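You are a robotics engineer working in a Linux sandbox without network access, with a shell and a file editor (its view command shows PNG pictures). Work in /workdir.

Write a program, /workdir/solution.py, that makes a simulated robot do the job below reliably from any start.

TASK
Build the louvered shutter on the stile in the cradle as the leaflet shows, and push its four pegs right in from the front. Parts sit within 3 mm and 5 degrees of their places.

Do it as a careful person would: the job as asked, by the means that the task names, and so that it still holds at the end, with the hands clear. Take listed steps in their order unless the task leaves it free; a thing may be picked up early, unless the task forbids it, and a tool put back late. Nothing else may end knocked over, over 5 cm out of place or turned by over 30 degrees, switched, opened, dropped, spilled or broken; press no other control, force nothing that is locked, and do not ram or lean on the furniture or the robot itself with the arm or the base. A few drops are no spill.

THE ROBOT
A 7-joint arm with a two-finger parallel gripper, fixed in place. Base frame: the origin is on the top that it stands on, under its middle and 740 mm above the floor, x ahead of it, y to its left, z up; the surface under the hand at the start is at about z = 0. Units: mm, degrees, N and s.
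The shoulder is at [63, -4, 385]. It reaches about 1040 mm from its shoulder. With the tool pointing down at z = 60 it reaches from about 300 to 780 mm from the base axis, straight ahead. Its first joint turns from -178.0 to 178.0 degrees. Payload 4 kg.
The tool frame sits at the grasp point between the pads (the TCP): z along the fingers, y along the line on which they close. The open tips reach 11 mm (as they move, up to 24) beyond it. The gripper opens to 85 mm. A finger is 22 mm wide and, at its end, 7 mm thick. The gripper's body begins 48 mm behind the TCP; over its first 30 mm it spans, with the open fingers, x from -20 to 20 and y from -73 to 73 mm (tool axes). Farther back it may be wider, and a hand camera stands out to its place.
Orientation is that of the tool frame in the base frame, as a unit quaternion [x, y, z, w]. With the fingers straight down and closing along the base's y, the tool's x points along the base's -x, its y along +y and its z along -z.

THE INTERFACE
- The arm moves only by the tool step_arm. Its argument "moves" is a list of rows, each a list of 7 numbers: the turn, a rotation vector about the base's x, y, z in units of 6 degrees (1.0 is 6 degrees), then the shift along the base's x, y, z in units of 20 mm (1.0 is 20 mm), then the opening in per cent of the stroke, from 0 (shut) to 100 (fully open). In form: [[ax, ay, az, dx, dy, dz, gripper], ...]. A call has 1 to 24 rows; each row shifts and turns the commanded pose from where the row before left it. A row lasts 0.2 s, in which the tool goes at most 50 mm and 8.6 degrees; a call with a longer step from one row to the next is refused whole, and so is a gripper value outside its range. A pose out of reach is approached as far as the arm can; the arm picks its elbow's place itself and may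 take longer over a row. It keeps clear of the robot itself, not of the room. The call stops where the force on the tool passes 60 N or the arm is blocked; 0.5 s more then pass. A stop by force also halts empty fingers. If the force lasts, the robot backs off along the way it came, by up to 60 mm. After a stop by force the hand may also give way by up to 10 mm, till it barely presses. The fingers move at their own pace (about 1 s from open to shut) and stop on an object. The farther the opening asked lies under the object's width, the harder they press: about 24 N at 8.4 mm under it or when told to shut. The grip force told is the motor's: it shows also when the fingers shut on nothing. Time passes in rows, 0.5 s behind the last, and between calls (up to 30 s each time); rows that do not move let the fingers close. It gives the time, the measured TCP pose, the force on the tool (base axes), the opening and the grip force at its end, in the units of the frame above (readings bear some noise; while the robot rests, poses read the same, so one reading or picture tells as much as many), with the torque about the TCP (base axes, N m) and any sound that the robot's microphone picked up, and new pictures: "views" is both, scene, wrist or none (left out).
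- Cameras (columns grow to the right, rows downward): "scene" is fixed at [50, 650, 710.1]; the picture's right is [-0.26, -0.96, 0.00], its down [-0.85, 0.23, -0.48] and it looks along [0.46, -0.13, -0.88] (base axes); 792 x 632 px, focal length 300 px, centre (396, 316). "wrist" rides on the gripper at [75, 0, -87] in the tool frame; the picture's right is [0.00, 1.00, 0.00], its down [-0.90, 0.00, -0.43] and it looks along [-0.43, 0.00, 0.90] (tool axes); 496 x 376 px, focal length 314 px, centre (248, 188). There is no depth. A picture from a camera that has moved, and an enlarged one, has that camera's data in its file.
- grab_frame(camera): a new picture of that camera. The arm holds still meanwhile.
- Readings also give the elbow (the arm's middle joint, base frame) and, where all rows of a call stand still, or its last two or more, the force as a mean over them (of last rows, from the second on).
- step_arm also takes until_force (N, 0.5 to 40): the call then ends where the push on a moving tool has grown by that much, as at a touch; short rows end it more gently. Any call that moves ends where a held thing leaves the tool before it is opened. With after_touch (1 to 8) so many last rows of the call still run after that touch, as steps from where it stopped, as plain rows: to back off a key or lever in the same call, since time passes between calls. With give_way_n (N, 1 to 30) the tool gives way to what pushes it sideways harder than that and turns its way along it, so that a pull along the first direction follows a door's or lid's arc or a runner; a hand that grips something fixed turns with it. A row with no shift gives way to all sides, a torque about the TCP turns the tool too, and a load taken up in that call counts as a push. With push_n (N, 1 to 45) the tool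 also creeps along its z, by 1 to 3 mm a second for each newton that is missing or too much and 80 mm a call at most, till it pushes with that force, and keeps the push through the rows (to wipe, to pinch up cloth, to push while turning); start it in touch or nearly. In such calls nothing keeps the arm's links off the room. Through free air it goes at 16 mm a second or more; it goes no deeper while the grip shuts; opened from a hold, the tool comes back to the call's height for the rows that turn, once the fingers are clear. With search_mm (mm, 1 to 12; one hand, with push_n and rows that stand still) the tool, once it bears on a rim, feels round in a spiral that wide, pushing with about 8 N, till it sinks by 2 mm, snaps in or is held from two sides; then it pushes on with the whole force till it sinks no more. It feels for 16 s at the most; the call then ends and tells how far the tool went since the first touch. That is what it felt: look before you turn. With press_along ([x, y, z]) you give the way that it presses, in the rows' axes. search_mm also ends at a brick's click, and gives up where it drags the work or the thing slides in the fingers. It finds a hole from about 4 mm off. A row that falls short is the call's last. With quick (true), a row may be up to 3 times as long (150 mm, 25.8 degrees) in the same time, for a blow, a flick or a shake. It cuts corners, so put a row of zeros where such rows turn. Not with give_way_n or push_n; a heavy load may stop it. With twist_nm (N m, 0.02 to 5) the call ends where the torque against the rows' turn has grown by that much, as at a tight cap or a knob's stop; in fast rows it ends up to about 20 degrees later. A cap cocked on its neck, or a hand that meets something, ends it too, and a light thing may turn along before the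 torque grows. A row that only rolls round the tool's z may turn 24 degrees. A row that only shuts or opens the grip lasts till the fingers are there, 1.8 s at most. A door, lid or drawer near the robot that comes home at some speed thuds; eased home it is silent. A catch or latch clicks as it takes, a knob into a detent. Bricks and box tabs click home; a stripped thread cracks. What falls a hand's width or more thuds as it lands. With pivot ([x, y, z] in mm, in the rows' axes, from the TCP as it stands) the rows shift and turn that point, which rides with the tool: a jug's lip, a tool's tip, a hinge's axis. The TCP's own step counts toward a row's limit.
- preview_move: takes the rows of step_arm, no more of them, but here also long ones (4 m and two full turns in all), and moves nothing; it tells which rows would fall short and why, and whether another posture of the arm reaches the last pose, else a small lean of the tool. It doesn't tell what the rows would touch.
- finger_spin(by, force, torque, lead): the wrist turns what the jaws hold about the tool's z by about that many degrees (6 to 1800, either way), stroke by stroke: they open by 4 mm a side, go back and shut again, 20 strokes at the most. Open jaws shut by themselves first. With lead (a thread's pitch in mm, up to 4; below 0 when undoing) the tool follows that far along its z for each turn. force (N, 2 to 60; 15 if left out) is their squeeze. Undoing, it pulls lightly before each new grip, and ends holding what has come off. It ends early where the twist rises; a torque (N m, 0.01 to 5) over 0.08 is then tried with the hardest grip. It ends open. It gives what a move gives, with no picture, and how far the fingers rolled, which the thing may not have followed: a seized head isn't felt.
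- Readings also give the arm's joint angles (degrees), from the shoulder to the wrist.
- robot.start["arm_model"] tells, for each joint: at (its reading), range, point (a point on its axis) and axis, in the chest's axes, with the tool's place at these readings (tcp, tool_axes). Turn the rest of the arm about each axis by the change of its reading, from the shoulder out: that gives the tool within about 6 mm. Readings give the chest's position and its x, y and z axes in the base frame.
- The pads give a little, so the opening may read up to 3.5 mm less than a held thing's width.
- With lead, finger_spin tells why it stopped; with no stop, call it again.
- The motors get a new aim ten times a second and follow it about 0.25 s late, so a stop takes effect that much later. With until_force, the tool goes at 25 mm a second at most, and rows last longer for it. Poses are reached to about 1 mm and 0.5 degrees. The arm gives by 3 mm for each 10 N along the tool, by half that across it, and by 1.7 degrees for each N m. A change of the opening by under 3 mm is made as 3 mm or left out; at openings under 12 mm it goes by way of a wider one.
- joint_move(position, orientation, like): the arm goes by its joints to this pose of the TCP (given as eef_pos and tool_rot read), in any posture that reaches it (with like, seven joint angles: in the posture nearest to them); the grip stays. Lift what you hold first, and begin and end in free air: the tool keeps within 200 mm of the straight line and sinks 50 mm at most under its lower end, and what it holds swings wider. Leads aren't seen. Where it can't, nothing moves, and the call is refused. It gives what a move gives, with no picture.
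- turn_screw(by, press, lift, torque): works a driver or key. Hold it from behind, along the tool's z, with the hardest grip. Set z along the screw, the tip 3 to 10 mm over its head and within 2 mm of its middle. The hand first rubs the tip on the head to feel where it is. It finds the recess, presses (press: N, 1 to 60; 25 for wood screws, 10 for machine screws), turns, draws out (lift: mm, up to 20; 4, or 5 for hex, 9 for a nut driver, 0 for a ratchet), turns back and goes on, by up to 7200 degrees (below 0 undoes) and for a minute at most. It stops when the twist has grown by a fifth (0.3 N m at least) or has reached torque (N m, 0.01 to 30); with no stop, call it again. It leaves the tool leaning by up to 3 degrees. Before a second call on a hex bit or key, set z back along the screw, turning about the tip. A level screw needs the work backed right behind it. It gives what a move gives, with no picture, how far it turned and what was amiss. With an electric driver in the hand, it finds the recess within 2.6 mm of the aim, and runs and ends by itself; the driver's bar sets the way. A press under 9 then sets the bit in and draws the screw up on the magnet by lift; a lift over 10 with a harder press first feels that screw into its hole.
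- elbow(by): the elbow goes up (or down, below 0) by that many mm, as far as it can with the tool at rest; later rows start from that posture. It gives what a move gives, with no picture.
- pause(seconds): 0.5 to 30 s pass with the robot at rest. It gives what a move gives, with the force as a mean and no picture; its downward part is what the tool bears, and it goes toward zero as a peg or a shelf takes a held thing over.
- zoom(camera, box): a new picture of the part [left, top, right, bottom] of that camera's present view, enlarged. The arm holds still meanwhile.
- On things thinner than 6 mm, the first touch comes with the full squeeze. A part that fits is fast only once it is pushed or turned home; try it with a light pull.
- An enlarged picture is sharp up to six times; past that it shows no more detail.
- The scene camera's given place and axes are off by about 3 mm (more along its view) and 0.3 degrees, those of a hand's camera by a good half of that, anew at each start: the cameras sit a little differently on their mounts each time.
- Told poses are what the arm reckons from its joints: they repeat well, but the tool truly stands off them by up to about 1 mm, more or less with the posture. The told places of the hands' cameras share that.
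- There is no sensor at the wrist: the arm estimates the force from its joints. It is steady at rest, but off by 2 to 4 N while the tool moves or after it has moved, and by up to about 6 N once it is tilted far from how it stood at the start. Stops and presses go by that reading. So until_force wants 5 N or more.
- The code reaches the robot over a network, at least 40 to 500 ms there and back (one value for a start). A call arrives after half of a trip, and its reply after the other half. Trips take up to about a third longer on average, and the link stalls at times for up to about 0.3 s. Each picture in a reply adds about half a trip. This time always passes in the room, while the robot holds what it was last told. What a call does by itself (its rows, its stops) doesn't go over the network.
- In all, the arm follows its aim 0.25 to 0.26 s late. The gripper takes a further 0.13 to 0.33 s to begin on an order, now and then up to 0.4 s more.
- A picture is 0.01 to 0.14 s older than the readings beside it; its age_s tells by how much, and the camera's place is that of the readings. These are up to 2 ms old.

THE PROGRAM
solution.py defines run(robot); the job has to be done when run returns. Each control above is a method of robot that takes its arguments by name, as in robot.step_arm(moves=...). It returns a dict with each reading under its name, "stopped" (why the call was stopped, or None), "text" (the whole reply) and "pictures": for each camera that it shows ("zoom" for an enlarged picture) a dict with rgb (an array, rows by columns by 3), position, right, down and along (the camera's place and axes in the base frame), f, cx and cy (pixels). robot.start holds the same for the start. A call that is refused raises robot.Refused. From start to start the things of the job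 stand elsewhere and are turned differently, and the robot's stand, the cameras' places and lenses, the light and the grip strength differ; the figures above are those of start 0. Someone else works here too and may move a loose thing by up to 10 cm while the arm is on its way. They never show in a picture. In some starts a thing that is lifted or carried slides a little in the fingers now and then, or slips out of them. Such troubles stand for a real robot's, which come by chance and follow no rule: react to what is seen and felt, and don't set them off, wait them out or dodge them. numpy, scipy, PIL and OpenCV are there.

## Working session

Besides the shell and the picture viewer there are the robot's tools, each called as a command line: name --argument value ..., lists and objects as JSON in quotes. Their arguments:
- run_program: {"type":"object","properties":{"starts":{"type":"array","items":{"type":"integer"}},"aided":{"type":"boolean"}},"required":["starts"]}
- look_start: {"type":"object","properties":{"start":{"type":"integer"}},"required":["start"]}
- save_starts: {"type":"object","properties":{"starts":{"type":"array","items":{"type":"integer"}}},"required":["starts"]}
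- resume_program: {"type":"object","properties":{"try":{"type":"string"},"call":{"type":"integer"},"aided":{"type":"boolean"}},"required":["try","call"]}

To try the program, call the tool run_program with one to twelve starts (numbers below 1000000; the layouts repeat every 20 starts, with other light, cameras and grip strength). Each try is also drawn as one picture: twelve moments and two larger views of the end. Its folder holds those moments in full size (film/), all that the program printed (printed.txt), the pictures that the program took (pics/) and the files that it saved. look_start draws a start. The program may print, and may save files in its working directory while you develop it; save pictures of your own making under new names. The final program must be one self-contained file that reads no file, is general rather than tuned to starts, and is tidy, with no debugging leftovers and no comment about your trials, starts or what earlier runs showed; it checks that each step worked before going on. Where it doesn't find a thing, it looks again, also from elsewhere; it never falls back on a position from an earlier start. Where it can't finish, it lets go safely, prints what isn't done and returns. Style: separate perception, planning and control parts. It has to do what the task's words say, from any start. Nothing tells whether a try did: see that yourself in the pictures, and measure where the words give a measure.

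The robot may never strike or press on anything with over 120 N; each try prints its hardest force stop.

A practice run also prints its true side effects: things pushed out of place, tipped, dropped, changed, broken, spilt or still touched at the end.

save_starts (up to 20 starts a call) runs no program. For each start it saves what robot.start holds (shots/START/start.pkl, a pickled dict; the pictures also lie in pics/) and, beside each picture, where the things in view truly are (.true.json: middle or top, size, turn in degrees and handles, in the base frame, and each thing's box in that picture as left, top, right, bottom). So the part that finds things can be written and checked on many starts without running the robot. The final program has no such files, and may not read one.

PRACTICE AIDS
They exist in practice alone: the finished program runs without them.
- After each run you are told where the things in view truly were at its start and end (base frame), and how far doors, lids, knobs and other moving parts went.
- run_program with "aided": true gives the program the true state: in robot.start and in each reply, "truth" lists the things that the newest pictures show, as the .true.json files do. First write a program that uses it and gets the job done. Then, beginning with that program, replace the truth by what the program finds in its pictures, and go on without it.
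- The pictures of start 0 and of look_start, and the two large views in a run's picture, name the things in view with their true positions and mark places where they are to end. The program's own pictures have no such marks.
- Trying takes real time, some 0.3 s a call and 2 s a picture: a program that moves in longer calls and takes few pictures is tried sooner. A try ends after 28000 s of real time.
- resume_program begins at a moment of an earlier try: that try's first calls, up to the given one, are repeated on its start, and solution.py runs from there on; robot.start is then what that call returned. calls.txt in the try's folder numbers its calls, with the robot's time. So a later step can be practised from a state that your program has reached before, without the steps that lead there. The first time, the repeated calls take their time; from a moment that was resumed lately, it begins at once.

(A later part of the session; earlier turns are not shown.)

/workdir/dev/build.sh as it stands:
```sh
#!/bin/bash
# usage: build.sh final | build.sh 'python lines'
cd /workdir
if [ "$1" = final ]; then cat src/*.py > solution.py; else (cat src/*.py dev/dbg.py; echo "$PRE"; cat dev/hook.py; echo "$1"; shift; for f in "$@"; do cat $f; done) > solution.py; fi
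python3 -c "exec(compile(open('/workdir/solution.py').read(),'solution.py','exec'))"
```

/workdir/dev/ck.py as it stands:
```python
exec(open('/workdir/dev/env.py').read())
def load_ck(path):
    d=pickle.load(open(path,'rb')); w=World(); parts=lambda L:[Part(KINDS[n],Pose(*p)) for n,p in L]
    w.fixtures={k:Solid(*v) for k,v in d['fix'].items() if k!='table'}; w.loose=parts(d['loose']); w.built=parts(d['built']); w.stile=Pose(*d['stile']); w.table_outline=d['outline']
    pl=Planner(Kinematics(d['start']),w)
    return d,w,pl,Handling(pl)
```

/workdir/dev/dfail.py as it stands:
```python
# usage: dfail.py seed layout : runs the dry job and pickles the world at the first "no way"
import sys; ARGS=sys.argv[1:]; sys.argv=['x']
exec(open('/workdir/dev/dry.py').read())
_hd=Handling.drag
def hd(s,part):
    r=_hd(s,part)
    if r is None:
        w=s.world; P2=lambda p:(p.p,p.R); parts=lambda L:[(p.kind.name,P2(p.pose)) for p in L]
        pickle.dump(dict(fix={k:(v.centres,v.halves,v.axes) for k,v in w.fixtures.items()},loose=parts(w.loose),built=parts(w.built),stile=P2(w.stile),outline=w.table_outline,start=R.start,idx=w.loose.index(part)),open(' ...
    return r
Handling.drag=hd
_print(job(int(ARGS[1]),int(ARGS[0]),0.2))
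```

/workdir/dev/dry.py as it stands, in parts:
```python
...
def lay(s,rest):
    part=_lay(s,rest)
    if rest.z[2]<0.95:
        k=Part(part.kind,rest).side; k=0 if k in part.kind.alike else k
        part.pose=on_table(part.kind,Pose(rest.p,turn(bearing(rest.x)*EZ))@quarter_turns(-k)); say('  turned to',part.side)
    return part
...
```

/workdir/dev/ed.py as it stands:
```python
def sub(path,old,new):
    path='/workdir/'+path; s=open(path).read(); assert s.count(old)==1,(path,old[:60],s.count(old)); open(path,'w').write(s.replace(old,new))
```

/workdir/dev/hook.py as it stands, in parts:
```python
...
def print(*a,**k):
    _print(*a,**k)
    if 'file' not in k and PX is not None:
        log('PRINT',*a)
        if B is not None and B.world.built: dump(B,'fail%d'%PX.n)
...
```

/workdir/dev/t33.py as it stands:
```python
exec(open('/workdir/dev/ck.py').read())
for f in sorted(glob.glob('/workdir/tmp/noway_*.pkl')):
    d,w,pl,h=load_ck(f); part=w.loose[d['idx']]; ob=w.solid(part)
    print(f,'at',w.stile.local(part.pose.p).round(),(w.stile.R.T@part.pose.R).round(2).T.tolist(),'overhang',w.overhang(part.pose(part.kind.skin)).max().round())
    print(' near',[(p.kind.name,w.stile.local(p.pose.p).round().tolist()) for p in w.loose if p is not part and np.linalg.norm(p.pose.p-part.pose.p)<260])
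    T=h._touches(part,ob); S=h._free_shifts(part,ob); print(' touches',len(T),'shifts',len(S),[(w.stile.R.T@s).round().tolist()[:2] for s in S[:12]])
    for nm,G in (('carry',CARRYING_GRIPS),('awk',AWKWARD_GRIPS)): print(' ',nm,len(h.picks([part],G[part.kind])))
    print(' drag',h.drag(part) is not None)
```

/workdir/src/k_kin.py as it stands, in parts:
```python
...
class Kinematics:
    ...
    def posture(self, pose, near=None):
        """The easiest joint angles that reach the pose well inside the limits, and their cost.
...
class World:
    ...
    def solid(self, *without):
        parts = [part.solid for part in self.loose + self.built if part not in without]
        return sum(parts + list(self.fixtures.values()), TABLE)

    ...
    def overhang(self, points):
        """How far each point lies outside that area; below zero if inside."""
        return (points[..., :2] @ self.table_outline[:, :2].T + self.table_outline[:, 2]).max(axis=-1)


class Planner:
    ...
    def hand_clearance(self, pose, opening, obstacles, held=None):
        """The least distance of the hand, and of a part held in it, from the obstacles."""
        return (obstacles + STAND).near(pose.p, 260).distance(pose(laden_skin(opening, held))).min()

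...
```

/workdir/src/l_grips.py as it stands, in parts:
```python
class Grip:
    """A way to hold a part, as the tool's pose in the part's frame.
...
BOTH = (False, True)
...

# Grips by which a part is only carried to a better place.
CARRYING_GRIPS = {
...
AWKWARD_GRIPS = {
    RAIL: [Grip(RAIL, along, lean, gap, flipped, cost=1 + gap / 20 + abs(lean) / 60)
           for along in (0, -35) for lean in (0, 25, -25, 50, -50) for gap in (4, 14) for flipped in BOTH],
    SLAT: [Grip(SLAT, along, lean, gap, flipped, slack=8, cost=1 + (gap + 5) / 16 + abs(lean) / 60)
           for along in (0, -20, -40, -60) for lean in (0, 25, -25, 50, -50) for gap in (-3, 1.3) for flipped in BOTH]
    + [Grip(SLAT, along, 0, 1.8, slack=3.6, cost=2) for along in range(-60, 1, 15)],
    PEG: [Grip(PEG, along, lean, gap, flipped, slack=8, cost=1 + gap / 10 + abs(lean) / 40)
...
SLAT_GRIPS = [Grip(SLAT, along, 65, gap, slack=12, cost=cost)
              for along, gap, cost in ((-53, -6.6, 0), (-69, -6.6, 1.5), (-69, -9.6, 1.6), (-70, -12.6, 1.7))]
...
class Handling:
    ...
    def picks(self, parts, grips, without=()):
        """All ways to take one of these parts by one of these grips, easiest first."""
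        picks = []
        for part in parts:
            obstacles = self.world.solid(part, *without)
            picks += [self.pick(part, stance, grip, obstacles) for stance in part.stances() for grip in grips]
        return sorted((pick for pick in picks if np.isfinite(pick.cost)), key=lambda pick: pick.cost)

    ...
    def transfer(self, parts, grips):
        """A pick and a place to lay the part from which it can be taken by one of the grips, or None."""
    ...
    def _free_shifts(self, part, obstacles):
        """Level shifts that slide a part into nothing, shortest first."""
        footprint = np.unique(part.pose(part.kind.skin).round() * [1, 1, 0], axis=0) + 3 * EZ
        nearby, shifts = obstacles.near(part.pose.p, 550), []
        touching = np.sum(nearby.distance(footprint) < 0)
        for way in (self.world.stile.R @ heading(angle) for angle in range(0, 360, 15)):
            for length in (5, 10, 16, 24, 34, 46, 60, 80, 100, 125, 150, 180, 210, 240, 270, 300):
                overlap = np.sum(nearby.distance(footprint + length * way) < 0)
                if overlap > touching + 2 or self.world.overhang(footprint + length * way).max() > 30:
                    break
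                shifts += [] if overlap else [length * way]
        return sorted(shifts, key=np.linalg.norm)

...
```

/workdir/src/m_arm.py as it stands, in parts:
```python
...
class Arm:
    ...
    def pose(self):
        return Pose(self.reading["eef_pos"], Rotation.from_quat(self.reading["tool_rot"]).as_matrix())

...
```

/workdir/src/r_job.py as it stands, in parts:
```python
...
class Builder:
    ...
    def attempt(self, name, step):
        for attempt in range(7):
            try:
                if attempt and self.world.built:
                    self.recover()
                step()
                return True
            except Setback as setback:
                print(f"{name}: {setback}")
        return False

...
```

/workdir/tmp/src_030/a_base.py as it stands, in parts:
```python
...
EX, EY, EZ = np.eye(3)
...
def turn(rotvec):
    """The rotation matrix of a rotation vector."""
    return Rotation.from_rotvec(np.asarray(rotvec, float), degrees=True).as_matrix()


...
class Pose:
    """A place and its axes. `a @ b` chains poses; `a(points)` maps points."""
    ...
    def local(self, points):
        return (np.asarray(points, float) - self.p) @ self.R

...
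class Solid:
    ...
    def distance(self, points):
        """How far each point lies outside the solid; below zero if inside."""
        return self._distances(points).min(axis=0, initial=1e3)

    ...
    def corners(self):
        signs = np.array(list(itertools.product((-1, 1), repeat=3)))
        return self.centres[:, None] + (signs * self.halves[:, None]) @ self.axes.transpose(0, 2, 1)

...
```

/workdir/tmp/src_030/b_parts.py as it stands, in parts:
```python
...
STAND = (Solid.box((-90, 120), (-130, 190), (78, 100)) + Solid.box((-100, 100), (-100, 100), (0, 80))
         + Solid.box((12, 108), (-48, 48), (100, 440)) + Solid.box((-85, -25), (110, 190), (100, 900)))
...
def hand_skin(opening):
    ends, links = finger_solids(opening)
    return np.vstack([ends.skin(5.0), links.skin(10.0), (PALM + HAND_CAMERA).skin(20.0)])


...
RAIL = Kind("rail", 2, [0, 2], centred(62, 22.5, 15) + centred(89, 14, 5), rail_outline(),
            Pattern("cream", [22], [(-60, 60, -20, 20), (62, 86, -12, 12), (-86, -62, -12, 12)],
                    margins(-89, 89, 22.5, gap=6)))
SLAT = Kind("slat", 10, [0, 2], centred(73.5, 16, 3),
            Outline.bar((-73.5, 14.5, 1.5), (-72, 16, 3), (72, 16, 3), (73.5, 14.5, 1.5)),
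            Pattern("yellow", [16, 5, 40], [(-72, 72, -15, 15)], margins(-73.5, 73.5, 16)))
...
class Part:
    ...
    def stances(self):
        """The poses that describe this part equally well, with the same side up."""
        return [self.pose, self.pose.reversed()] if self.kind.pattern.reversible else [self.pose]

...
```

```bash
cd /workdir && cat > /tmp/e3.py <<'E'
exec(open('/workdir/dev/ed.py').read())
sub('src/l_grips.py','''        touching = np.sum(nearby.distance(footprint) < 0)
''','''        touching, brink = np.sum(nearby.distance(footprint) < 0), max(30, self.world.overhang(footprint).max() + 4)
''')
sub('src/l_grips.py','.max() > 30:\n                    break','.max() > brink:\n                    break')
sub('src/r_job.py','for attempt in range(7):','for attempt in range(10):')
sub('dev/dry.py',"k=0 if k in part.kind.alike else k","k=0 if k in part.kind.alike or part.kind is RAIL else k")
E
python3 /tmp/e3.py; export OMP_NUM_THREADS=1; python3 dev/t33.py | grep -v near | cut -c1-200; (timeout 3000 python3 dev/dry.py 0.2 13 $(seq 0 19) > tmp/dry_a.txt 2>&1 &) ; (timeout 3000 python3 dev/dry.py 0.2 14 $(seq 0 19) > tmp/dry_b.txt 2>&1 &) ; cat > dev/dsum.sh <<'E'
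grep -h LAYOUT "$@" | awk '{n++; ok+=($3=="OK")} END{print ok" of "n}'; for f in "$@"; do awk '/^LAYOUT/{p=($3=="FAILED")} p' $f | cut -c1-170 | awk '/^LAYOUT/{if(buf)print buf; print; buf=""; next} /^ = /{buf=$0; next} {buf=buf"\n"$0} END{print buf}' | tail -n 40; done; cat "$@" | grep '^ \* \|^  ! ' | sed 's/^ \* [a-z ]*[0-9]*: //; s/\[.*//' | sort | uniq -c | sort -rn
E
cat src/n_look.py; sed -n 325,413p src/c_view.py
```

```text
/workdir/tmp/noway_11_12.pkl at [-335. -178.  -27.] [[0.93, 0.38, -0.0], [-0.36, 0.87, -0.35], [-0.13, 0.32, 0.94]] overhang 32.0
 touches 187 shifts 0 []
  carry 0
  awk 0
 drag False
/workdir/tmp/noway_11_15.pkl at [-348. -187.  -25.] [[0.99, 0.17, -0.0], [-0.15, 0.88, -0.45], [-0.07, 0.44, 0.89]] overhang 38.0
 touches 190 shifts 19 [[4.0, 15.0], [0.0, 16.0], [-4.0, 15.0], [-8.0, 14.0], [-17.0, 17.0], [-21.0, 12.0], [12.0, 21.0], [6.0, 23.0], [0.0, 24.0], [-6.0, 23.0], [-12.0, 21.0], [24.0, 24.0]]
  carry 0
  awk 0
 drag True
/workdir/tmp/noway_11_17.pkl at [-344. -154.  -27.] [[0.94, -0.35, 0.0], [0.33, 0.88, -0.35], [0.12, 0.33, 0.94]] overhang 35.0
 touches 254 shifts 6 [[5.0, 9.0], [-0.0, 10.0], [-5.0, 9.0], [-3.0, 10.0], [-8.0, 14.0], [-11.0, 11.0]]
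  carry 0
  awk 0
 drag True
/workdir/tmp/noway_12_2.pkl at [-333. -206.  -25.] [[0.96, -0.27, 0.0], [0.24, 0.86, 0.44], [-0.12, -0.43, 0.9]] overhang 46.0
 touches 262 shifts 11 [[17.0, -17.0], [24.0, -24.0], [40.0, -23.0], [33.0, -33.0], [52.0, -30.0], [69.0, -40.0], [87.0, -50.0], [121.0, -32.0], [145.0, -39.0], [174.0, -47.0], [203.0, -54.0]]
  carry 0
  awk 0
 drag True
class Lookout:
    """Takes the hand camera about and keeps the world up to date."""

    OVERVIEW = ((-380, -90), (400, -30), (200, 150), (0, -100))
    SECOND_OVERVIEW = ((-200, 120), (-200, -170), (250, -150), (420, 120), (0, 150))
    UNKNOWN = Solid.box((-2000, 2000), (-2000, 2000), (0, 300))

    def __init__(self, arm):
        self.arm, self.planner, self.world = arm, arm.planner, arm.planner.world
        self.table = None

    def look_at(self, points, distance, enlarged=False, **options):
        """A list with a view of the points, or an empty one if the arm can't get to see them."""
        arm, points = self.arm, np.atleast_2d(points)
        for pose in self.planner.viewpoints(points, distance, arm.joints, arm.STROKE, **options)[:3]:
            try:
                arm.travel(pose, arm.STROKE if arm.held is None else None)
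            except Setback:
                continue
            view = arm.view(points if enlarged else None)
            if arm.held is not None:
                view.clear *= view.free_of(arm.carried.solid.grown(3))
            return [view]
        return []

    def overview(self, places):
        """Views from high up of places on the table, given in the lower stile's frame."""
        return [view for x, y in places for view in self.look_at(self.world.stile([x, y, -36]), 560)]

    def view_ends(self, part):
        """Close views of a long part's two ends."""
        return [view for end in (-1, 1) for view in self.look_at(part.pose(end * part.kind.half[0] * EX), 240)]

    def find_cradle(self):
        """Looks round until the lower stile is seen, and returns that view."""
        foot = self.planner.kinematics.shoulder * [1, 1, 0]
        for angle in (30, -10, 70, -50, 110):
            centre = foot + 350 * heading(angle)
            for view in self.look_at(centre, 560):
                self.world.stile = find_lower_stile(view, centre, foot)
                if self.world.stile is not None:
                    return view
        raise Setback("the cradle is not to be seen")

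    def first_survey(self):
        """Finds the cradle and the leaflet, calibrates the camera on the lower stile, and finds the parts."""
        arm, world = self.arm, self.world
        world.fixtures["leaflet"] = self.UNKNOWN
        views = [self.find_cradle(), *self.overview(self.OVERVIEW)]
        self.table = np.median([table_colour(view) for view in views], axis=0)
        leaflet = find_leaflet(views, self.table, world.stile)
        if leaflet is None:
            views += self.overview(self.SECOND_OVERVIEW)
            leaflet = find_leaflet(views, self.table, world.stile)
        world.fixtures["leaflet"] = Solid() if leaflet is None else LEAFLET.at(leaflet)
        close = [view for yaw in (0, -80, 80)
                 for view in self.look_at(world.stile(18 * EZ), 300, yaws=(yaw, yaw - 15, yaw + 15))]
        arm.mount, world.stile = calibrate(views + close, world.stile)
        world.fixtures["cradle"] = CRADLE.at(world.stile)
        world.built = [Part(LOWER_STILE, world.stile)]
        for view in views:
            view.remount(arm.mount)
        self._find_lying(views)
        if self.missing():
            self._find_lying(views + self.overview(self.SECOND_OVERVIEW))
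        world.mark_table()
        for kind in self.missing():
            self._search(kind, views, world.stile.p, [])

    def survey(self):
        """Finds all loose parts anew, and looks closely for those that are not where they were."""
        world, near = self.world, self.arm.pose.p
        former, views = world.loose, []
        for places in (self.OVERVIEW, self.SECOND_OVERVIEW):
            views += self.overview(places)
            self._find_lying(views)
            found = world.loose
            world.loose = [part for part in former if any(part.lies_like(other.pose, 8) for other in found)]
            for kind in self.missing():
                self._search(kind, views, near, [part.pose.p for part in found if part.kind is kind])
            former = world.loose
            if not self.missing():
                return

    def examine(self, kind, spot):
        """Looks at a spot from three sides for a part, however it lies. True if there is one."""
        world, views = self.world, []
        points = spot * [1, 1, 0] + [[x, y, 25] for x in (-30, 30) for y in (-30, 30)]
        for _ in range(3):
            views += self.look_at(points, 240 + 0.6 * kind.length, unlike=[view.camera.p for view in views])
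        part = len(views) > 1 and find_stray(views, kind, self.table, spot, world.lookalikes(kind), world.solid())
        if part:
            world.loose.append(part)
        return bool(part)

    def confirms(self, part):
        """Whether a part that was just built in is seen in its place, from here or else from above."""
        others = self.world.solid(part)
        return (is_in_place([self.arm.view()], part, others)
                or is_in_place(self.look_at(part.pose(part.kind.skin), 300), part, others))

    def measure_peg(self, stile, mortise):
        """How far the peg in a hole of this stile is seen to stand out."""
        seat, others = peg_seat(stile, mortise), self.world.solid(self.world.peg_in(stile, mortise), stile)
        points = seat([[x, y, 9] for x in (-25, -8, 6) for y in (-9, 9)] + [[40, y, 20] for y in (-30, 30)])
        return peg_gap(self.look_at(points, 240, enlarged=True), seat, stile, others)

    def missing(self):
        return [kind for kind in (UPPER_STILE, RAIL, SLAT, PEG) if self.world.missing(kind, self.arm.held) > 0]

    def _find_lying(self, views):
        """Finds anew the loose parts that lie in the usual ways."""
        world = self.world
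        hidden = sum([part.solid for part in world.built[1:]], STAND + world.fixtures["leaflet"])
        world.loose = []
        for kind in self.missing():
            world.loose += find_parts(views, kind, world.missing(kind, self.arm.held), self.table,
                                      world.stile(-30 * EY), world.solid(), hidden)

    def _search(self, kind, views, near, likely):
        """Examines the likely places, then those where the views show something unexplained, nearest first."""
        world, tried = self.world, []
        while kind in self.missing() and len(tried) < 3:
            known = world.lookalikes(kind)
            spots = stray_spots(views, kind, self.table, world.stile(-30 * EY), known, world.overhang)
            spots.sort(key=lambda spot: np.linalg.norm((spot[1] - near)[:2]) / 800 - spot[0]
                       + max(0, world.overhang(spot[1])) / 200)
            spots = [spot for spot in likely + [spot for _, spot in spots]
                     if known.distance(spot[None])[0] > -1 and all(np.linalg.norm(spot - other) > 70 for other in tried)]
            if not spots:
                return
            if not self.examine(kind, spots[0]):
                tried.append(spots[0])
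            likely = [spot for spot in likely if spot is not spots[0]]


    guesses = [guess for level in kind.pattern.levels
               for guess in Plan(views, kind.pattern, table, level, centre, 660, hidden).candidates(0.5, count + 4)]
    found = []
    for score, guess in sorted(guesses, key=lambda guess: -guess[0]):
        if any(part.solid.distance(guess.p[None] * [1, 1, 0] + part.pose.p * EZ)[0] < 0
               and (kind is PEG or abs(part.pose.x @ guess.x) > 0.95) for _, part in found):
            continue
        fit = fit_lying(views, kind, settled(kind, guess, ground), ground)
        if score + fit.support > 1.15:
            found.append((score + fit.support, Part(kind, fit.pose)))
    return [part for _, part in sorted(found, key=lambda item: -item[0])[:count]]


# -----------------------------------------------------------------------------
# Finding a part that may lie in any way.

def stray_spots(views, kind, table, centre, known, overhang):
    """Scores and places near the table where the kind's colour shows with no known solid to explain it."""
    reach, width = max(6.0, kind.half[0] / 2), 0.7 * kind.half[1]
    patch, spots = Pattern(kind.pattern.colour, [], [(-reach, reach, -width, width)], [], kind.pattern.cell), []
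    for level in (10, 45):
        plan = Plan(views, patch, table, level, centre, 660, known.grown(3))
        plan.likeness[overhang(plan.points) > 70] = -0.5
        spots += [(score, pose.p) for score, pose in plan.candidates(0.12, 300)]
    return spots


class Silhouettes:
    """Where some views show a kind's colour round a spot (1) and where they don't (-1).

    They tell nothing (0) where a known solid shows, or a stretch of that colour too broad for a part.
    """

    def __init__(self, views, kind, table, known, spot):
        self.views, self.kind, self.spot, self.maps = views, kind, spot, []
        for view in views:
            colour = colour_map(view.rgb, kind.pattern.colour, table)
            size = int((kind.width + 45) * view.f / np.linalg.norm(view.camera.p - spot))
            broad = cv2.morphologyEx((colour > 0.3).astype(np.uint8), cv2.MORPH_OPEN, np.ones((size, size)))
            narrow = 1 - cv2.dilate(broad, np.ones((9, 9)))
            self.maps.append(view.clear * view.free_of(known.grown(1.5)) * narrow * (2 * colour - 1))

    def _votes(self, points):
        """Each view's value at a 2-D array of points."""
        pixels = [view.project(points) for view in self.views]
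        return np.array([view.sample(values, where) * view.inside(where)
                         for view, values, where in zip(self.views, self.maps, pixels)])

    def _cover(self, places, axes):
        """For each pose, the area of the kind's colour that the part would cover, less that of other colours."""
        points = self.kind.solid.skin(self.kind.length / 9) * 0.9
        points = places[:, None] + points @ axes.transpose(0, 2, 1)
        votes = np.where(points[..., 2] < -1, -1, self._votes(points)).mean(axis=2)
        faces = np.prod(self.kind.half) / self.kind.half
        areas = [np.abs(np.einsum("ij,ijk->ik", unit(view.camera.p - places), axes)) @ faces for view in self.views]
        return (votes * areas).sum(axis=0)

    def poses(self):
        """Poses near the spot that match the silhouettes, found by trying many and varying the best."""
        spot, length, random = self.spot, self.kind.length, np.random.default_rng(0)
        ticks = np.linspace(-1, 1, 70) * (0.7 * length + 50)
        grid = np.stack(np.meshgrid(spot[0] + ticks, spot[1] + ticks, np.arange(3, 150, 5)), axis=-1)
        votes = self._votes(grid.reshape(len(ticks), -1, 3)).reshape(len(self.views), -1)
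        hull = grid.reshape(-1, 3)[(votes.min(axis=0) > -0.3) & (votes.sum(axis=0) > 1.2)]
        if len(hull) < 10:
            return []
        first, second = hull[random.integers(len(hull), size=(2, 3000))]
        along = unit(second - first + random.normal(size=first.shape))
        across = unit(np.cross(along, random.normal(size=first.shape)))
        places, axes = (first + second) / 2, np.stack([along, across, np.cross(along, across)], axis=2)
        for spread in np.geomspace(length / 12, 0.7, 14):
            best = np.repeat(np.argsort(-self._cover(places, axes))[:100], 15)
            steps = spread * random.normal(size=(len(best), 6)) * random.random((len(best), 1))
            places = places[best] + steps[:, :3]
            axes = axes[best] @ Rotation.from_rotvec(2 * steps[:, 3:] / [self.kind.width, length, length]).as_matrix()
        return [Pose(places[i], axes[i]) for i in np.argsort(-self._cover(places, axes))[:60:20]]


def find_stray(views, kind, table, spot, known, ground):
    """A part near a spot that is not one of the known solids, however it lies, or None."""
    sides = range(4 // len(kind.alike))
    fits = [Fit(views, kind, pose @ quarter_turns(count), (4, 4, 4, 10, 3, 3), (5.0, 2.5, 1.2, 0.8), ground)
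            for pose in Silhouettes(views, kind, table, known, spot).poses() for count in sides]
    fit = max(fits, key=lambda fit: fit.count * fit.support, default=None)
    if fit is None or fit.support < 0.5:
        return None
    pose = max((fit.pose @ quarter_turns(count) for count in kind.alike), key=lambda pose: pose.z[2])
    return Part(kind, fit_lying(views, kind, pose, ground, (2.5, 1.5, 0.8)).pose, stray=True)
```

```bash
cd /workdir && sed -i 's/if overlap > touching + 2 or/if overlap > 1.5 * touching + 2 or/' src/l_grips.py && OMP_NUM_THREADS=1 python3 dev/t33.py | grep "drag\|shifts" | cut -c1-120; sleep 520; bash dev/dsum.sh tmp/dry_a.txt tmp/dry_b.txt
```

```text
 touches 187 shifts 0 []
 drag False
 touches 190 shifts 19 [[4.0, 15.0], [0.0, 16.0], [-4.0, 15.0], [-8.0, 14.0], [-17.0, 17.0], [-21.0, 12.0], [12.0, 21.0]
 drag True
 touches 254 shifts 6 [[5.0, 9.0], [-0.0, 10.0], [-5.0, 9.0], [-3.0, 10.0], [-8.0, 14.0], [-11.0, 11.0]]
 drag True
 touches 262 shifts 11 [[17.0, -17.0], [24.0, -24.0], [40.0, -23.0], [33.0, -33.0], [52.0, -30.0], [69.0, -40.0], [87.0,
 drag True
22 of 24
LAYOUT 0 FAILED slat 2 32s 184
 = slat 2
  drop slat side 0 at [-300. -152.  -27.] x [ 0.94  0.34 -0.  ] z0.94 r425
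 * slat 2: the slat slipped out of the fingers
 * slat 2: no way to take the slat
LAYOUT 2 FAILED peg 1 45s 572
 = peg 1
  drop peg side 0 at [122. -96. -28.] x [0.49 0.87 0.  ] z1.00 r561
 * peg 1: the peg slipped out of the fingers
  take peg p[ 8  0 20] z[ 0.3  0.  -1. ] c2.6
  drop peg side 0 at [181.  24. -10.] x [-0.99  0.12 -0.  ] z1.00 r529
 * peg 1: the peg slipped out of the fingers
 * peg 1: no way to take the peg
    108 the slat slipped out of the fingers
     33 the peg slipped out of the fingers
     14 the rail slipped out of the fingers
      4 the upper stile slipped out of the fingers
      1 no way to take the slat
      1 no way to take the peg
      1   ! unreachable row 
```

```bash
cd /workdir && export OMP_NUM_THREADS=1; grep -l "LAYOUT 0 FAILED" tmp/dry_?.txt;  grep -l "LAYOUT 2 FAILED" tmp/dry_?.txt; cat > dev/t34.py <<'E'
exec(open('/workdir/dev/ck.py').read())
ims=[]
for f in sys.argv[1:]:
    d,w,pl,h=load_ck(f); part=w.loose[d['idx']]; ob=w.solid(part)
    im=np.full((500,600,3),255,np.uint8); c=w.stile.local(part.pose.p)
    px=lambda P:((w.stile.local(P)[...,:2]-c[:2])*[1.3,-1.3]+[300,250]).astype(np.int32)
    for S,col in ((ob,(0,0,0)),(STAND,(0,0,255)),(part.solid,(255,0,0))):
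        for B in S.corners():
            if np.ptp(B[:,0])<1500: cv2.polylines(im,[cv2.convexHull(px(B))],True,col)
    g=np.stack(np.meshgrid(np.arange(-230,230,2)+c[0],np.arange(-190,190,2)+c[1],[0]),-1).reshape(-1,3); G=w.stile(g); o=w.overhang(G)
    for q in px(G[np.abs(o)<1]): cv2.circle(im,tuple(map(int,q)),1,(0,160,0))
    ims.append(im)
Image.fromarray(np.hstack(ims)).save('/workdir/tmp/m.png')
E
sleep 300; bash dev/dsum.sh tmp/dry_a.txt tmp/dry_b.txt
```

```text
tmp/dry_a.txt
tmp/dry_b.txt
35 of 38
LAYOUT 0 FAILED slat 2 32s 184
 = slat 2
  drop slat side 0 at [-300. -152.  -27.] x [ 0.94  0.34 -0.  ] z0.94 r425
 * slat 2: the slat slipped out of the fingers
 * slat 2: no way to take the slat
LAYOUT 12 FAILED peg 4 60s 744
 = peg 4
  drag peg [33. -9. -0.] 1s
  take peg p[ 0  0 18] z[ 0.  0. -1.] c0.7
  drop peg side 0 at [251. -45. -28.] x [ 0.78  0.63 -0.  ] z1.00 r711
 * peg 4: the peg slipped out of the fingers
  take peg p[ 6  0 18] z[ 0.  0. -1.] c1.4
  drop peg side 0 at [243.  10. -28.] x [ 0.99 -0.13 -0.  ] z1.00 r677
 * peg 4: the peg slipped out of the fingers
  take peg p[-3  0 20] z[-0.3  0.  -1. ] c2.6
  drop peg side 0 at [239.  35. -25.] x [-0.92 -0.16  0.35] z0.94 r662
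 * peg 4: the peg slipped out of the fingers
  take peg p[-3  0 20] z[-0.3  0.  -1. ] c1.4
  drop peg side 0 at [211.  -9.   2.] x [-0.31 -0.95  0.  ] z1.00 r658
 * peg 4: the peg slipped out of the fingers
 * peg 4: no way to take the peg
LAYOUT 2 FAILED peg 1 45s 572
 = peg 1
  drop peg side 0 at [122. -96. -28.] x [0.49 0.87 0.  ] z1.00 r561
 * peg 1: the peg slipped out of the fingers
  take peg p[ 8  0 20] z[ 0.3  0.  -1. ] c2.6
  drop peg side 0 at [181.  24. -10.] x [-0.99  0.12 -0.  ] z1.00 r529
 * peg 1: the peg slipped out of the fingers
 * peg 1: no way to take the peg
    186 the slat slipped out of the fingers
     54 the peg slipped out of the fingers
     23 the rail slipped out of the fingers
      7 the upper stile slipped out of the fingers
      5   ! jump 
      2 no way to take the peg
      1 no way to take the slat
      1   ! unreachable row 
```

```bash
cd /workdir && export OMP_NUM_THREADS=1; python3 dev/dfail.py 13 0; python3 dev/t33.py | grep -A5 "13_0"| cut -c1-260; python3 dev/t34.py tmp/noway_13_0.pkl tmp/noway_11_12.pkl; grep -B3 "! jump\|! unreach" tmp/dry_?.txt | cut -c1-170
```

```text
/workdir/tmp/noway_13_0.pkl at [-300. -152.  -27.] [[0.94, 0.34, -0.0], [-0.32, 0.88, 0.35], [0.12, -0.33, 0.94]] overhang 17.0
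 near [('upper stile', [-392.0, 52.0, -18.0]), ('slat', [-180.0, -153.0, -21.0]), ('slat', [-64.0, -131.0, -21.0]), ('slat', [-115.0, -155.0, -21.0])]
 touches 205 shifts 0 []
  carry 0
  awk 0
 drag False
tmp/dry_a.txt- = rail 2
tmp/dry_a.txt-  drop rail side 0 at [ 314. -152.  -21.] x [ 0.26 -0.97 -0.  ] z1.00 r739
tmp/dry_a.txt- * rail 2: the rail slipped out of the fingers
tmp/dry_a.txt:  ! unreachable row [707.  81. 213.] [ 15.  78.   0.  12.  16. 105. -62.]
--
tmp/dry_a.txt- * slat 9: the slat slipped out of the fingers
tmp/dry_a.txt-  take slat p[-80   0  10] z[ 0.9  0.  -0.4] c2.2
tmp/dry_a.txt- = peg 1
tmp/dry_a.txt:  ! jump [100.  29.  30. 117. 138. -11.  25.] [ 97.  34.  27. 119.  95.  -7.  67.]
tmp/dry_a.txt:  ! jump [ 78.  37.   0. 120. 129.  10.  37.] [ 78.  32.   0. 119.  89.   8.  78.]
--
tmp/dry_a.txt- * upper stile: the upper stile slipped out of the fingers
tmp/dry_a.txt-  take upper stile p[ 6  0 20] z[-0.5  0.  -0.9] c1.6
tmp/dry_a.txt- = peg 1
tmp/dry_a.txt:  ! jump [  15.   26.  -16.  119. -156.   -7.  -14.] [  27.   31.    0.  121. -108.    5.  -64.]
--
tmp/dry_b.txt- * slat 7: the slat slipped out of the fingers
tmp/dry_b.txt-  take slat p[-63   0  16] z[ 0.  0. -1.] c0.9
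tmp/dry_b.txt- = peg 1
tmp/dry_b.txt:  ! jump [100.  29.  30. 117. 138. -11.  25.] [ 97.  34.  27. 119.  95.  -7.  67.]
tmp/dry_b.txt:  ! jump [ 78.  37.   0. 120. 129.  10.  37.] [ 78.  32.   0. 119.  89.   8.  78.]
```

View /workdir/tmp/m.png

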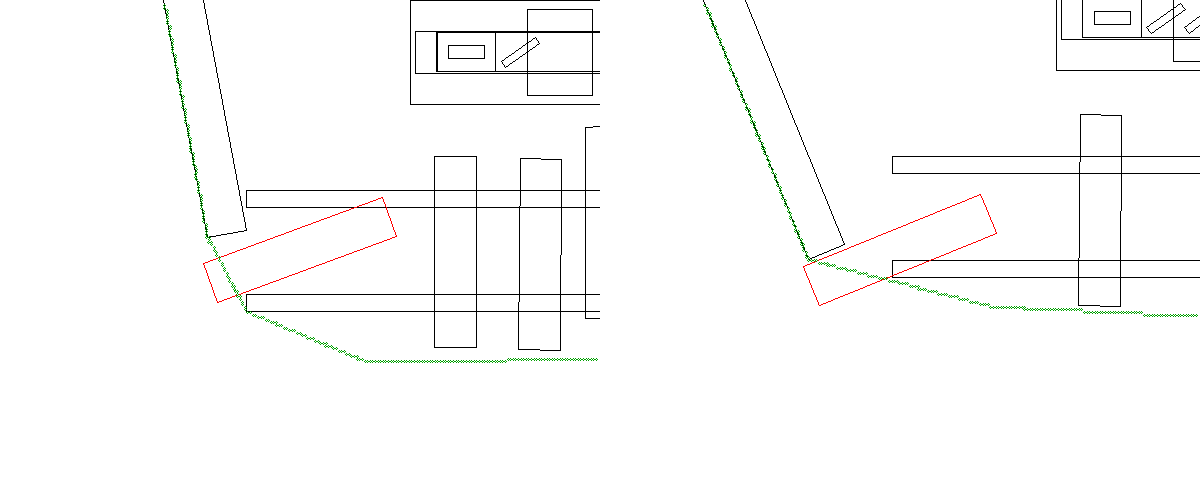

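```bash
cd /workdir && cat > /tmp/e4.py <<'E'
exec(open('/workdir/dev/ed.py').read())
sub('src/l_grips.py','''# Grips by which a part is only carried''','''def rolled_slat_grip(along, gap, roll, flipped):
    """A slat that lies with one long edge raised, taken with the fingers upright."""
    grip = Grip(SLAT, along, 0, gap, flipped, slack=8, cost=2.5 + gap / 10)
    grip.pose = grip.closed = Pose(axes=turn(roll * EX)) @ grip.pose
    return grip


# Grips by which a part is only carried''')
sub('src/l_grips.py','''    + [Grip(SLAT, along, 0, 1.8, slack=3.6, cost=2)''','''    + [rolled_slat_grip(*choice) for choice in itertools.product(range(-60, 1, 15), (-3, -5), (20, -20), BOTH)]
    + [Grip(SLAT, along, 0, 1.8, slack=3.6, cost=2)''')
E
python3 /tmp/e4.py; cat > dev/t35.py <<'E'
exec(open('/workdir/dev/ck.py').read())
for f in sorted(glob.glob('/workdir/tmp/noway_*.pkl')):
    d,w,pl,h=load_ck(f); part=w.loose[d['idx']]; t=time.time()
    P=h.picks([part],AWKWARD_GRIPS[part.kind]); plan=h.transfer([part],[SLAT_GRIPS[0]])
    print(f,len(P),plan and (plan[0].tool.p.round(),plan[0].tool.z.round(2),round(plan[0].cost,1),plan[1].p.round()),'%.1fs'%(time.time()-t))
E
OMP_NUM_THREADS=1 python3 dev/t35.py; cat dev/inject.py; sed -n 270,300p src/c_view.py
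```

```text
/workdir/tmp/noway_11_12.pkl 0 None 2.1s
/workdir/tmp/noway_11_15.pkl 10 (array([ 406., -117.,   28.]), array([ 0.11,  0.02, -0.99]), np.float64(4.3), array([ 328., -172.,   39.])) 1.0s
/workdir/tmp/noway_11_17.pkl 4 (array([ 174., -403.,   27.]), array([ 0.01, -0.01, -1.  ]), np.float64(3.5), array([ 110., -352.,   39.])) 1.9s
/workdir/tmp/noway_12_2.pkl 6 (array([ 511., -117.,   28.]), array([-0.11,  0.03, -0.99]), np.float64(2.9), array([ 395., -154.,   39.])) 1.6s
/workdir/tmp/noway_13_0.pkl 0 None 2.1s
# practice only: open the fingers at a random moment of a carry
class Inj: count=None; active=False; rng=None
def _drop(arm,poses):
    Inj.count=None; k=int(Inj.rng.integers(len(poses))); name=arm.held.kind.name; arm.held=None
    stops=[arm.aim,*poses[max(0,k-20):k+2]] if k<=20 else [arm.aim,*poses[:22]]
    stops+= [stops[-1]]*0
    rows=[arm._row(*p) for p in zip(stops,stops[1:])]
    for r in rows[-2:]: r[6]=min(100,(arm.held_width+14)/0.85)
    log('INJECT',name,'at',B.world.stile.local(stops[-1].p).round())
    arm._note(arm.robot.step_arm(moves=rows),stops); arm.move(arm.aim); arm.set_opening(0)
    raise Setback(f'the {name} slipped out of the fingers (injected)')
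def _due(arm):
    if Inj.count is None or arm.held is None or not Inj.active: return False
    Inj.count-=1; return Inj.count<0
_follow,_swing,_travel,_take2=Arm.follow,Arm._swing,Arm.travel,Porter.take
def follow(s,poses,**o):
    if not o and _due(s): _drop(s,poses)
    return _follow(s,poses,**o)
def swing(s,pose,joints):
    if _due(s): _drop(s,straight(s.aim,pose,35,7) if np.abs(joints-s.joints).max()<25 else [q for a,b in zip([s.aim]+[p for p,_ in s.planner.kinematics.sweep(s.joints,joints)],[p for p,_ in s.planner.kinematics.sweep(s.joints,joints)]) for q in straight(a,b,45,8)])
    return _swing(s,pose,joints)
def travel(s,*a):
    Inj.active=True
    try: return _travel(s,*a)
    finally:
        Inj.active=False
        if s.held is not None: Inj.count=None
def take(s,pick):
    if Inj.rng is None: Inj.rng=np.random.default_rng(SEED+int(abs(s.world.stile.p[0]*7+s.world.stile.p[1]*13)))
    ok=_take2(s,pick)
    Inj.count=int(Inj.rng.integers(3)) if ok and Inj.rng.random()<PDROP[pick.part.kind.name]*(0.5 if pick.part.stray else 1) else None
    return ok
Arm.follow,Arm._swing,Arm.travel,Porter.take=follow,swing,travel,take
    plan = Plan(views, LEAFLET_FOOT, table, 0, stile([150, 150, 0]), 480, STAND)
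    return next((pose for _, pose in plan.candidates(0.55, 8) if pose.local(stile.p)[1] < 0), None)


def fit_lying(views, kind, guess, ground, reaches=(4.0, 2.0, 0.8)):
    """The fit of a part near a guess: as it would rest on the ground's solids, or else askew like the guess."""
    rest, fits = settled(kind, guess, ground), []
    if Part(kind, guess).lies_like(rest, 7.5):
        rough = Fit(views, kind, rest, (5, 5, 0, 0, 0, 5), reaches[:-1], ground)
        fits.append(Fit(views, kind, settled(kind, rough.pose, ground), (2, 2, 0, 0, 0, 1), reaches[-2:], ground))
    if not fits or (fits[0].support < 0.6 and not Part(kind, guess).lies_like(rest, 0.5)):
        fits.append(Fit(views, kind, guess, (3, 3, 1, 1, 1, 2), reaches, ground))
    return max(fits, key=lambda fit: fit.support)


def fit_held(views, held, tool, obstacles):
    """The fit of a held part, which can slide and turn only in the plane of the pads.

    The long stile shows too little of its ends to tell a slide along it.
    """
    closing = np.abs(held.pose.R[1]) > 0.5
    slides = [0.2 if held.kind is UPPER_STILE else 3, 2, 2]
    freedom = (*np.where(closing, 0.3, slides), *np.where(closing, 3, 0.45))
    fits = []
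    for swing in (0, 4, -4, 8, -8, 13, -13, 19, -19):
        guess = tool @ held.pose.turned(swing * EY, 8 * EZ)
        fits.append(Fit(views, held.kind, guess, freedom, (4.0, 1.5, 0.7), obstacles))
        if fits[-1].support > 0.8:
            break
    return max(fits, key=lambda fit: fit.support)
```

```bash
cd /workdir && cat > dev/t36.py <<'E'
exec(open('/workdir/dev/ck.py').read())
for f in ['tmp/noway_13_0.pkl','tmp/noway_11_12.pkl']:
    d,w,pl,h=load_ck(f); part=w.loose[d['idx']]; ob=w.solid(part); print(f,part.pose.p.round(1))
    for st in part.stances():
      for along in (0,-30,-60):
        for roll in (20,-20):
            g=rolled_slat_grip(along,-3,roll,False); t=st@g.pose
            if t.z[2]<-0.95:
                P=t(hand_skin(round(g.opening))); D=ob.distance(P); print(along,roll,[round(pl.hand_clearance(t,o,ob),1) for o in (g.opening,g.width)],w.stile.local(P[D.argmin()]).round(),round(pl.kinematics.posture(t)[1],1))
E
OMP_NUM_THREADS=1 python3 dev/t36.py; grep -n "def hand_solid" -A28 src/*.py | cut -d- -f3- | head -40
```

```text
tmp/noway_13_0.pkl [415.7 -90.    9. ]
0 -20 [np.float64(-1.5), np.float64(2.2)] [-305. -118.  -27.] 1.4
-30 -20 [np.float64(-5.6), np.float64(-4.9)] [-349. -128.   -7.] 1.2
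-60 -20 [np.float64(-7.5), np.float64(-3.7)] [-363. -133.   -7.] 1.0
0 20 [np.float64(-1.5), np.float64(2.2)] [-305. -118.  -27.] 1.2
-30 20 [np.float64(-4.2), np.float64(-3.8)] [-275. -114.  -32.] 1.4
-60 20 [np.float64(-4.1), np.float64(-4.2)] [-262. -113.  -32.] 1.6
tmp/noway_11_12.pkl [493.7  26.5   8.9]
0 20 [np.float64(-4.1), np.float64(-4.1)] [-322. -194.  -32.] 0.8
-30 20 [np.float64(-3.1), np.float64(-3.1)] [-383. -169.   -4.] 0.7
-60 20 [np.float64(-14.6), np.float64(-12.4)] [-398. -165.  -17.] 0.6
0 -20 [np.float64(-4.1), np.float64(-4.1)] [-322. -194.  -32.] 0.7
-30 -20 [np.float64(-4.1), np.float64(-4.1)] [-303. -194.  -32.] 0.8
-60 -20 [np.float64(-2.7), np.float64(1.0)] [-274. -189.  -27.] 0.8
src/b_parts.py:39:def hand_solid(opening):
    return sum(finger_solids(opening), Solid())


@functools.lru_cache(maxsize=None)
def hand_skin(opening):
    ends, links = finger_solids(opening)
    return np.vstack([ends.skin(5.0), links.skin(10.0), (PALM + HAND_CAMERA).skin(20.0)])


# -----------------------------------------------------------------------------
# The parts. Each has its origin in its middle (a peg: in the middle of its head),
# x along it (a peg: toward its tip), and z up as it lies on the table.

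SLOT_X, SLOT_ANGLE, SLOT_DEPTH = (np.arange(10) - 4.5) * 29.0, 35.0, 12.0
MORTISE_X, PEG_HOLE_DEPTH, PEG_HEAD = np.array([-172.0, 172.0]), 17.0, 18.0


class Pattern:
    """How a thing is told from above, on a map with cells of some size at one of some levels.

    `face` and `around` are rectangles (x0, x1, y0, y1) that do and don't have its colour.
    """

    def __init__(self, colour, levels, face, around, cell=3.0, reversible=True):
        self.colour, self.levels, self.face, self.around = colour, levels, face, around
        self.cell, self.reversible = cell, reversible
```

```bash
cd /workdir && cat > /tmp/e5.py <<'E'
exec(open('/workdir/dev/ed.py').read())
sub('src/l_grips.py','def rolled_slat_grip(along, gap, roll, flipped):','def rolled_slat_grip(along, gap, slack, roll, flipped):')
sub('src/l_grips.py','gap, flipped, slack=8, cost=2.5 + gap / 10)','gap, flipped, slack=slack, cost=3 + (gap - slack) / 10)')
sub('src/l_grips.py','''    + [rolled_slat_grip(*choice) for choice in itertools.product(range(-60, 1, 15), (-3, -5), (20, -20), BOTH)]
''','''    + [rolled_slat_grip(along, gap, slack, roll, flipped) for along in range(-60, 1, 15)
       for gap, slack in ((-5, 8), (-2.5, 8), (-2.5, 3.6)) for roll in (20, -20) for flipped in BOTH]
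''')
E
python3 /tmp/e5.py; OMP_NUM_THREADS=1 python3 dev/t35.py | cut -c1-150; dev/build.sh "SEED=5; PDROP={'slat':0.12,'rail':0.35,'upper stile':0.6,'peg':0.25}" dev/inject.py
```

```text
/workdir/tmp/noway_11_12.pkl 0 None 2.1s
/workdir/tmp/noway_11_15.pkl 20 (array([ 406., -117.,   29.]), array([ 0.11,  0.02, -0.99]), np.float64(4.0), array([ 328., -172.,   39.])) 1.0s
/workdir/tmp/noway_11_17.pkl 12 (array([ 174., -403.,   27.]), array([ 0.01, -0.01, -1.  ]), np.float64(3.3), array([ 110., -352.,   39.])) 1.8s
/workdir/tmp/noway_12_2.pkl 12 (array([ 511., -117.,   29.]), array([-0.11,  0.03, -0.99]), np.float64(2.5), array([ 395., -154.,   39.])) 1.6s
/workdir/tmp/noway_13_0.pkl 0 None 2.4s
```

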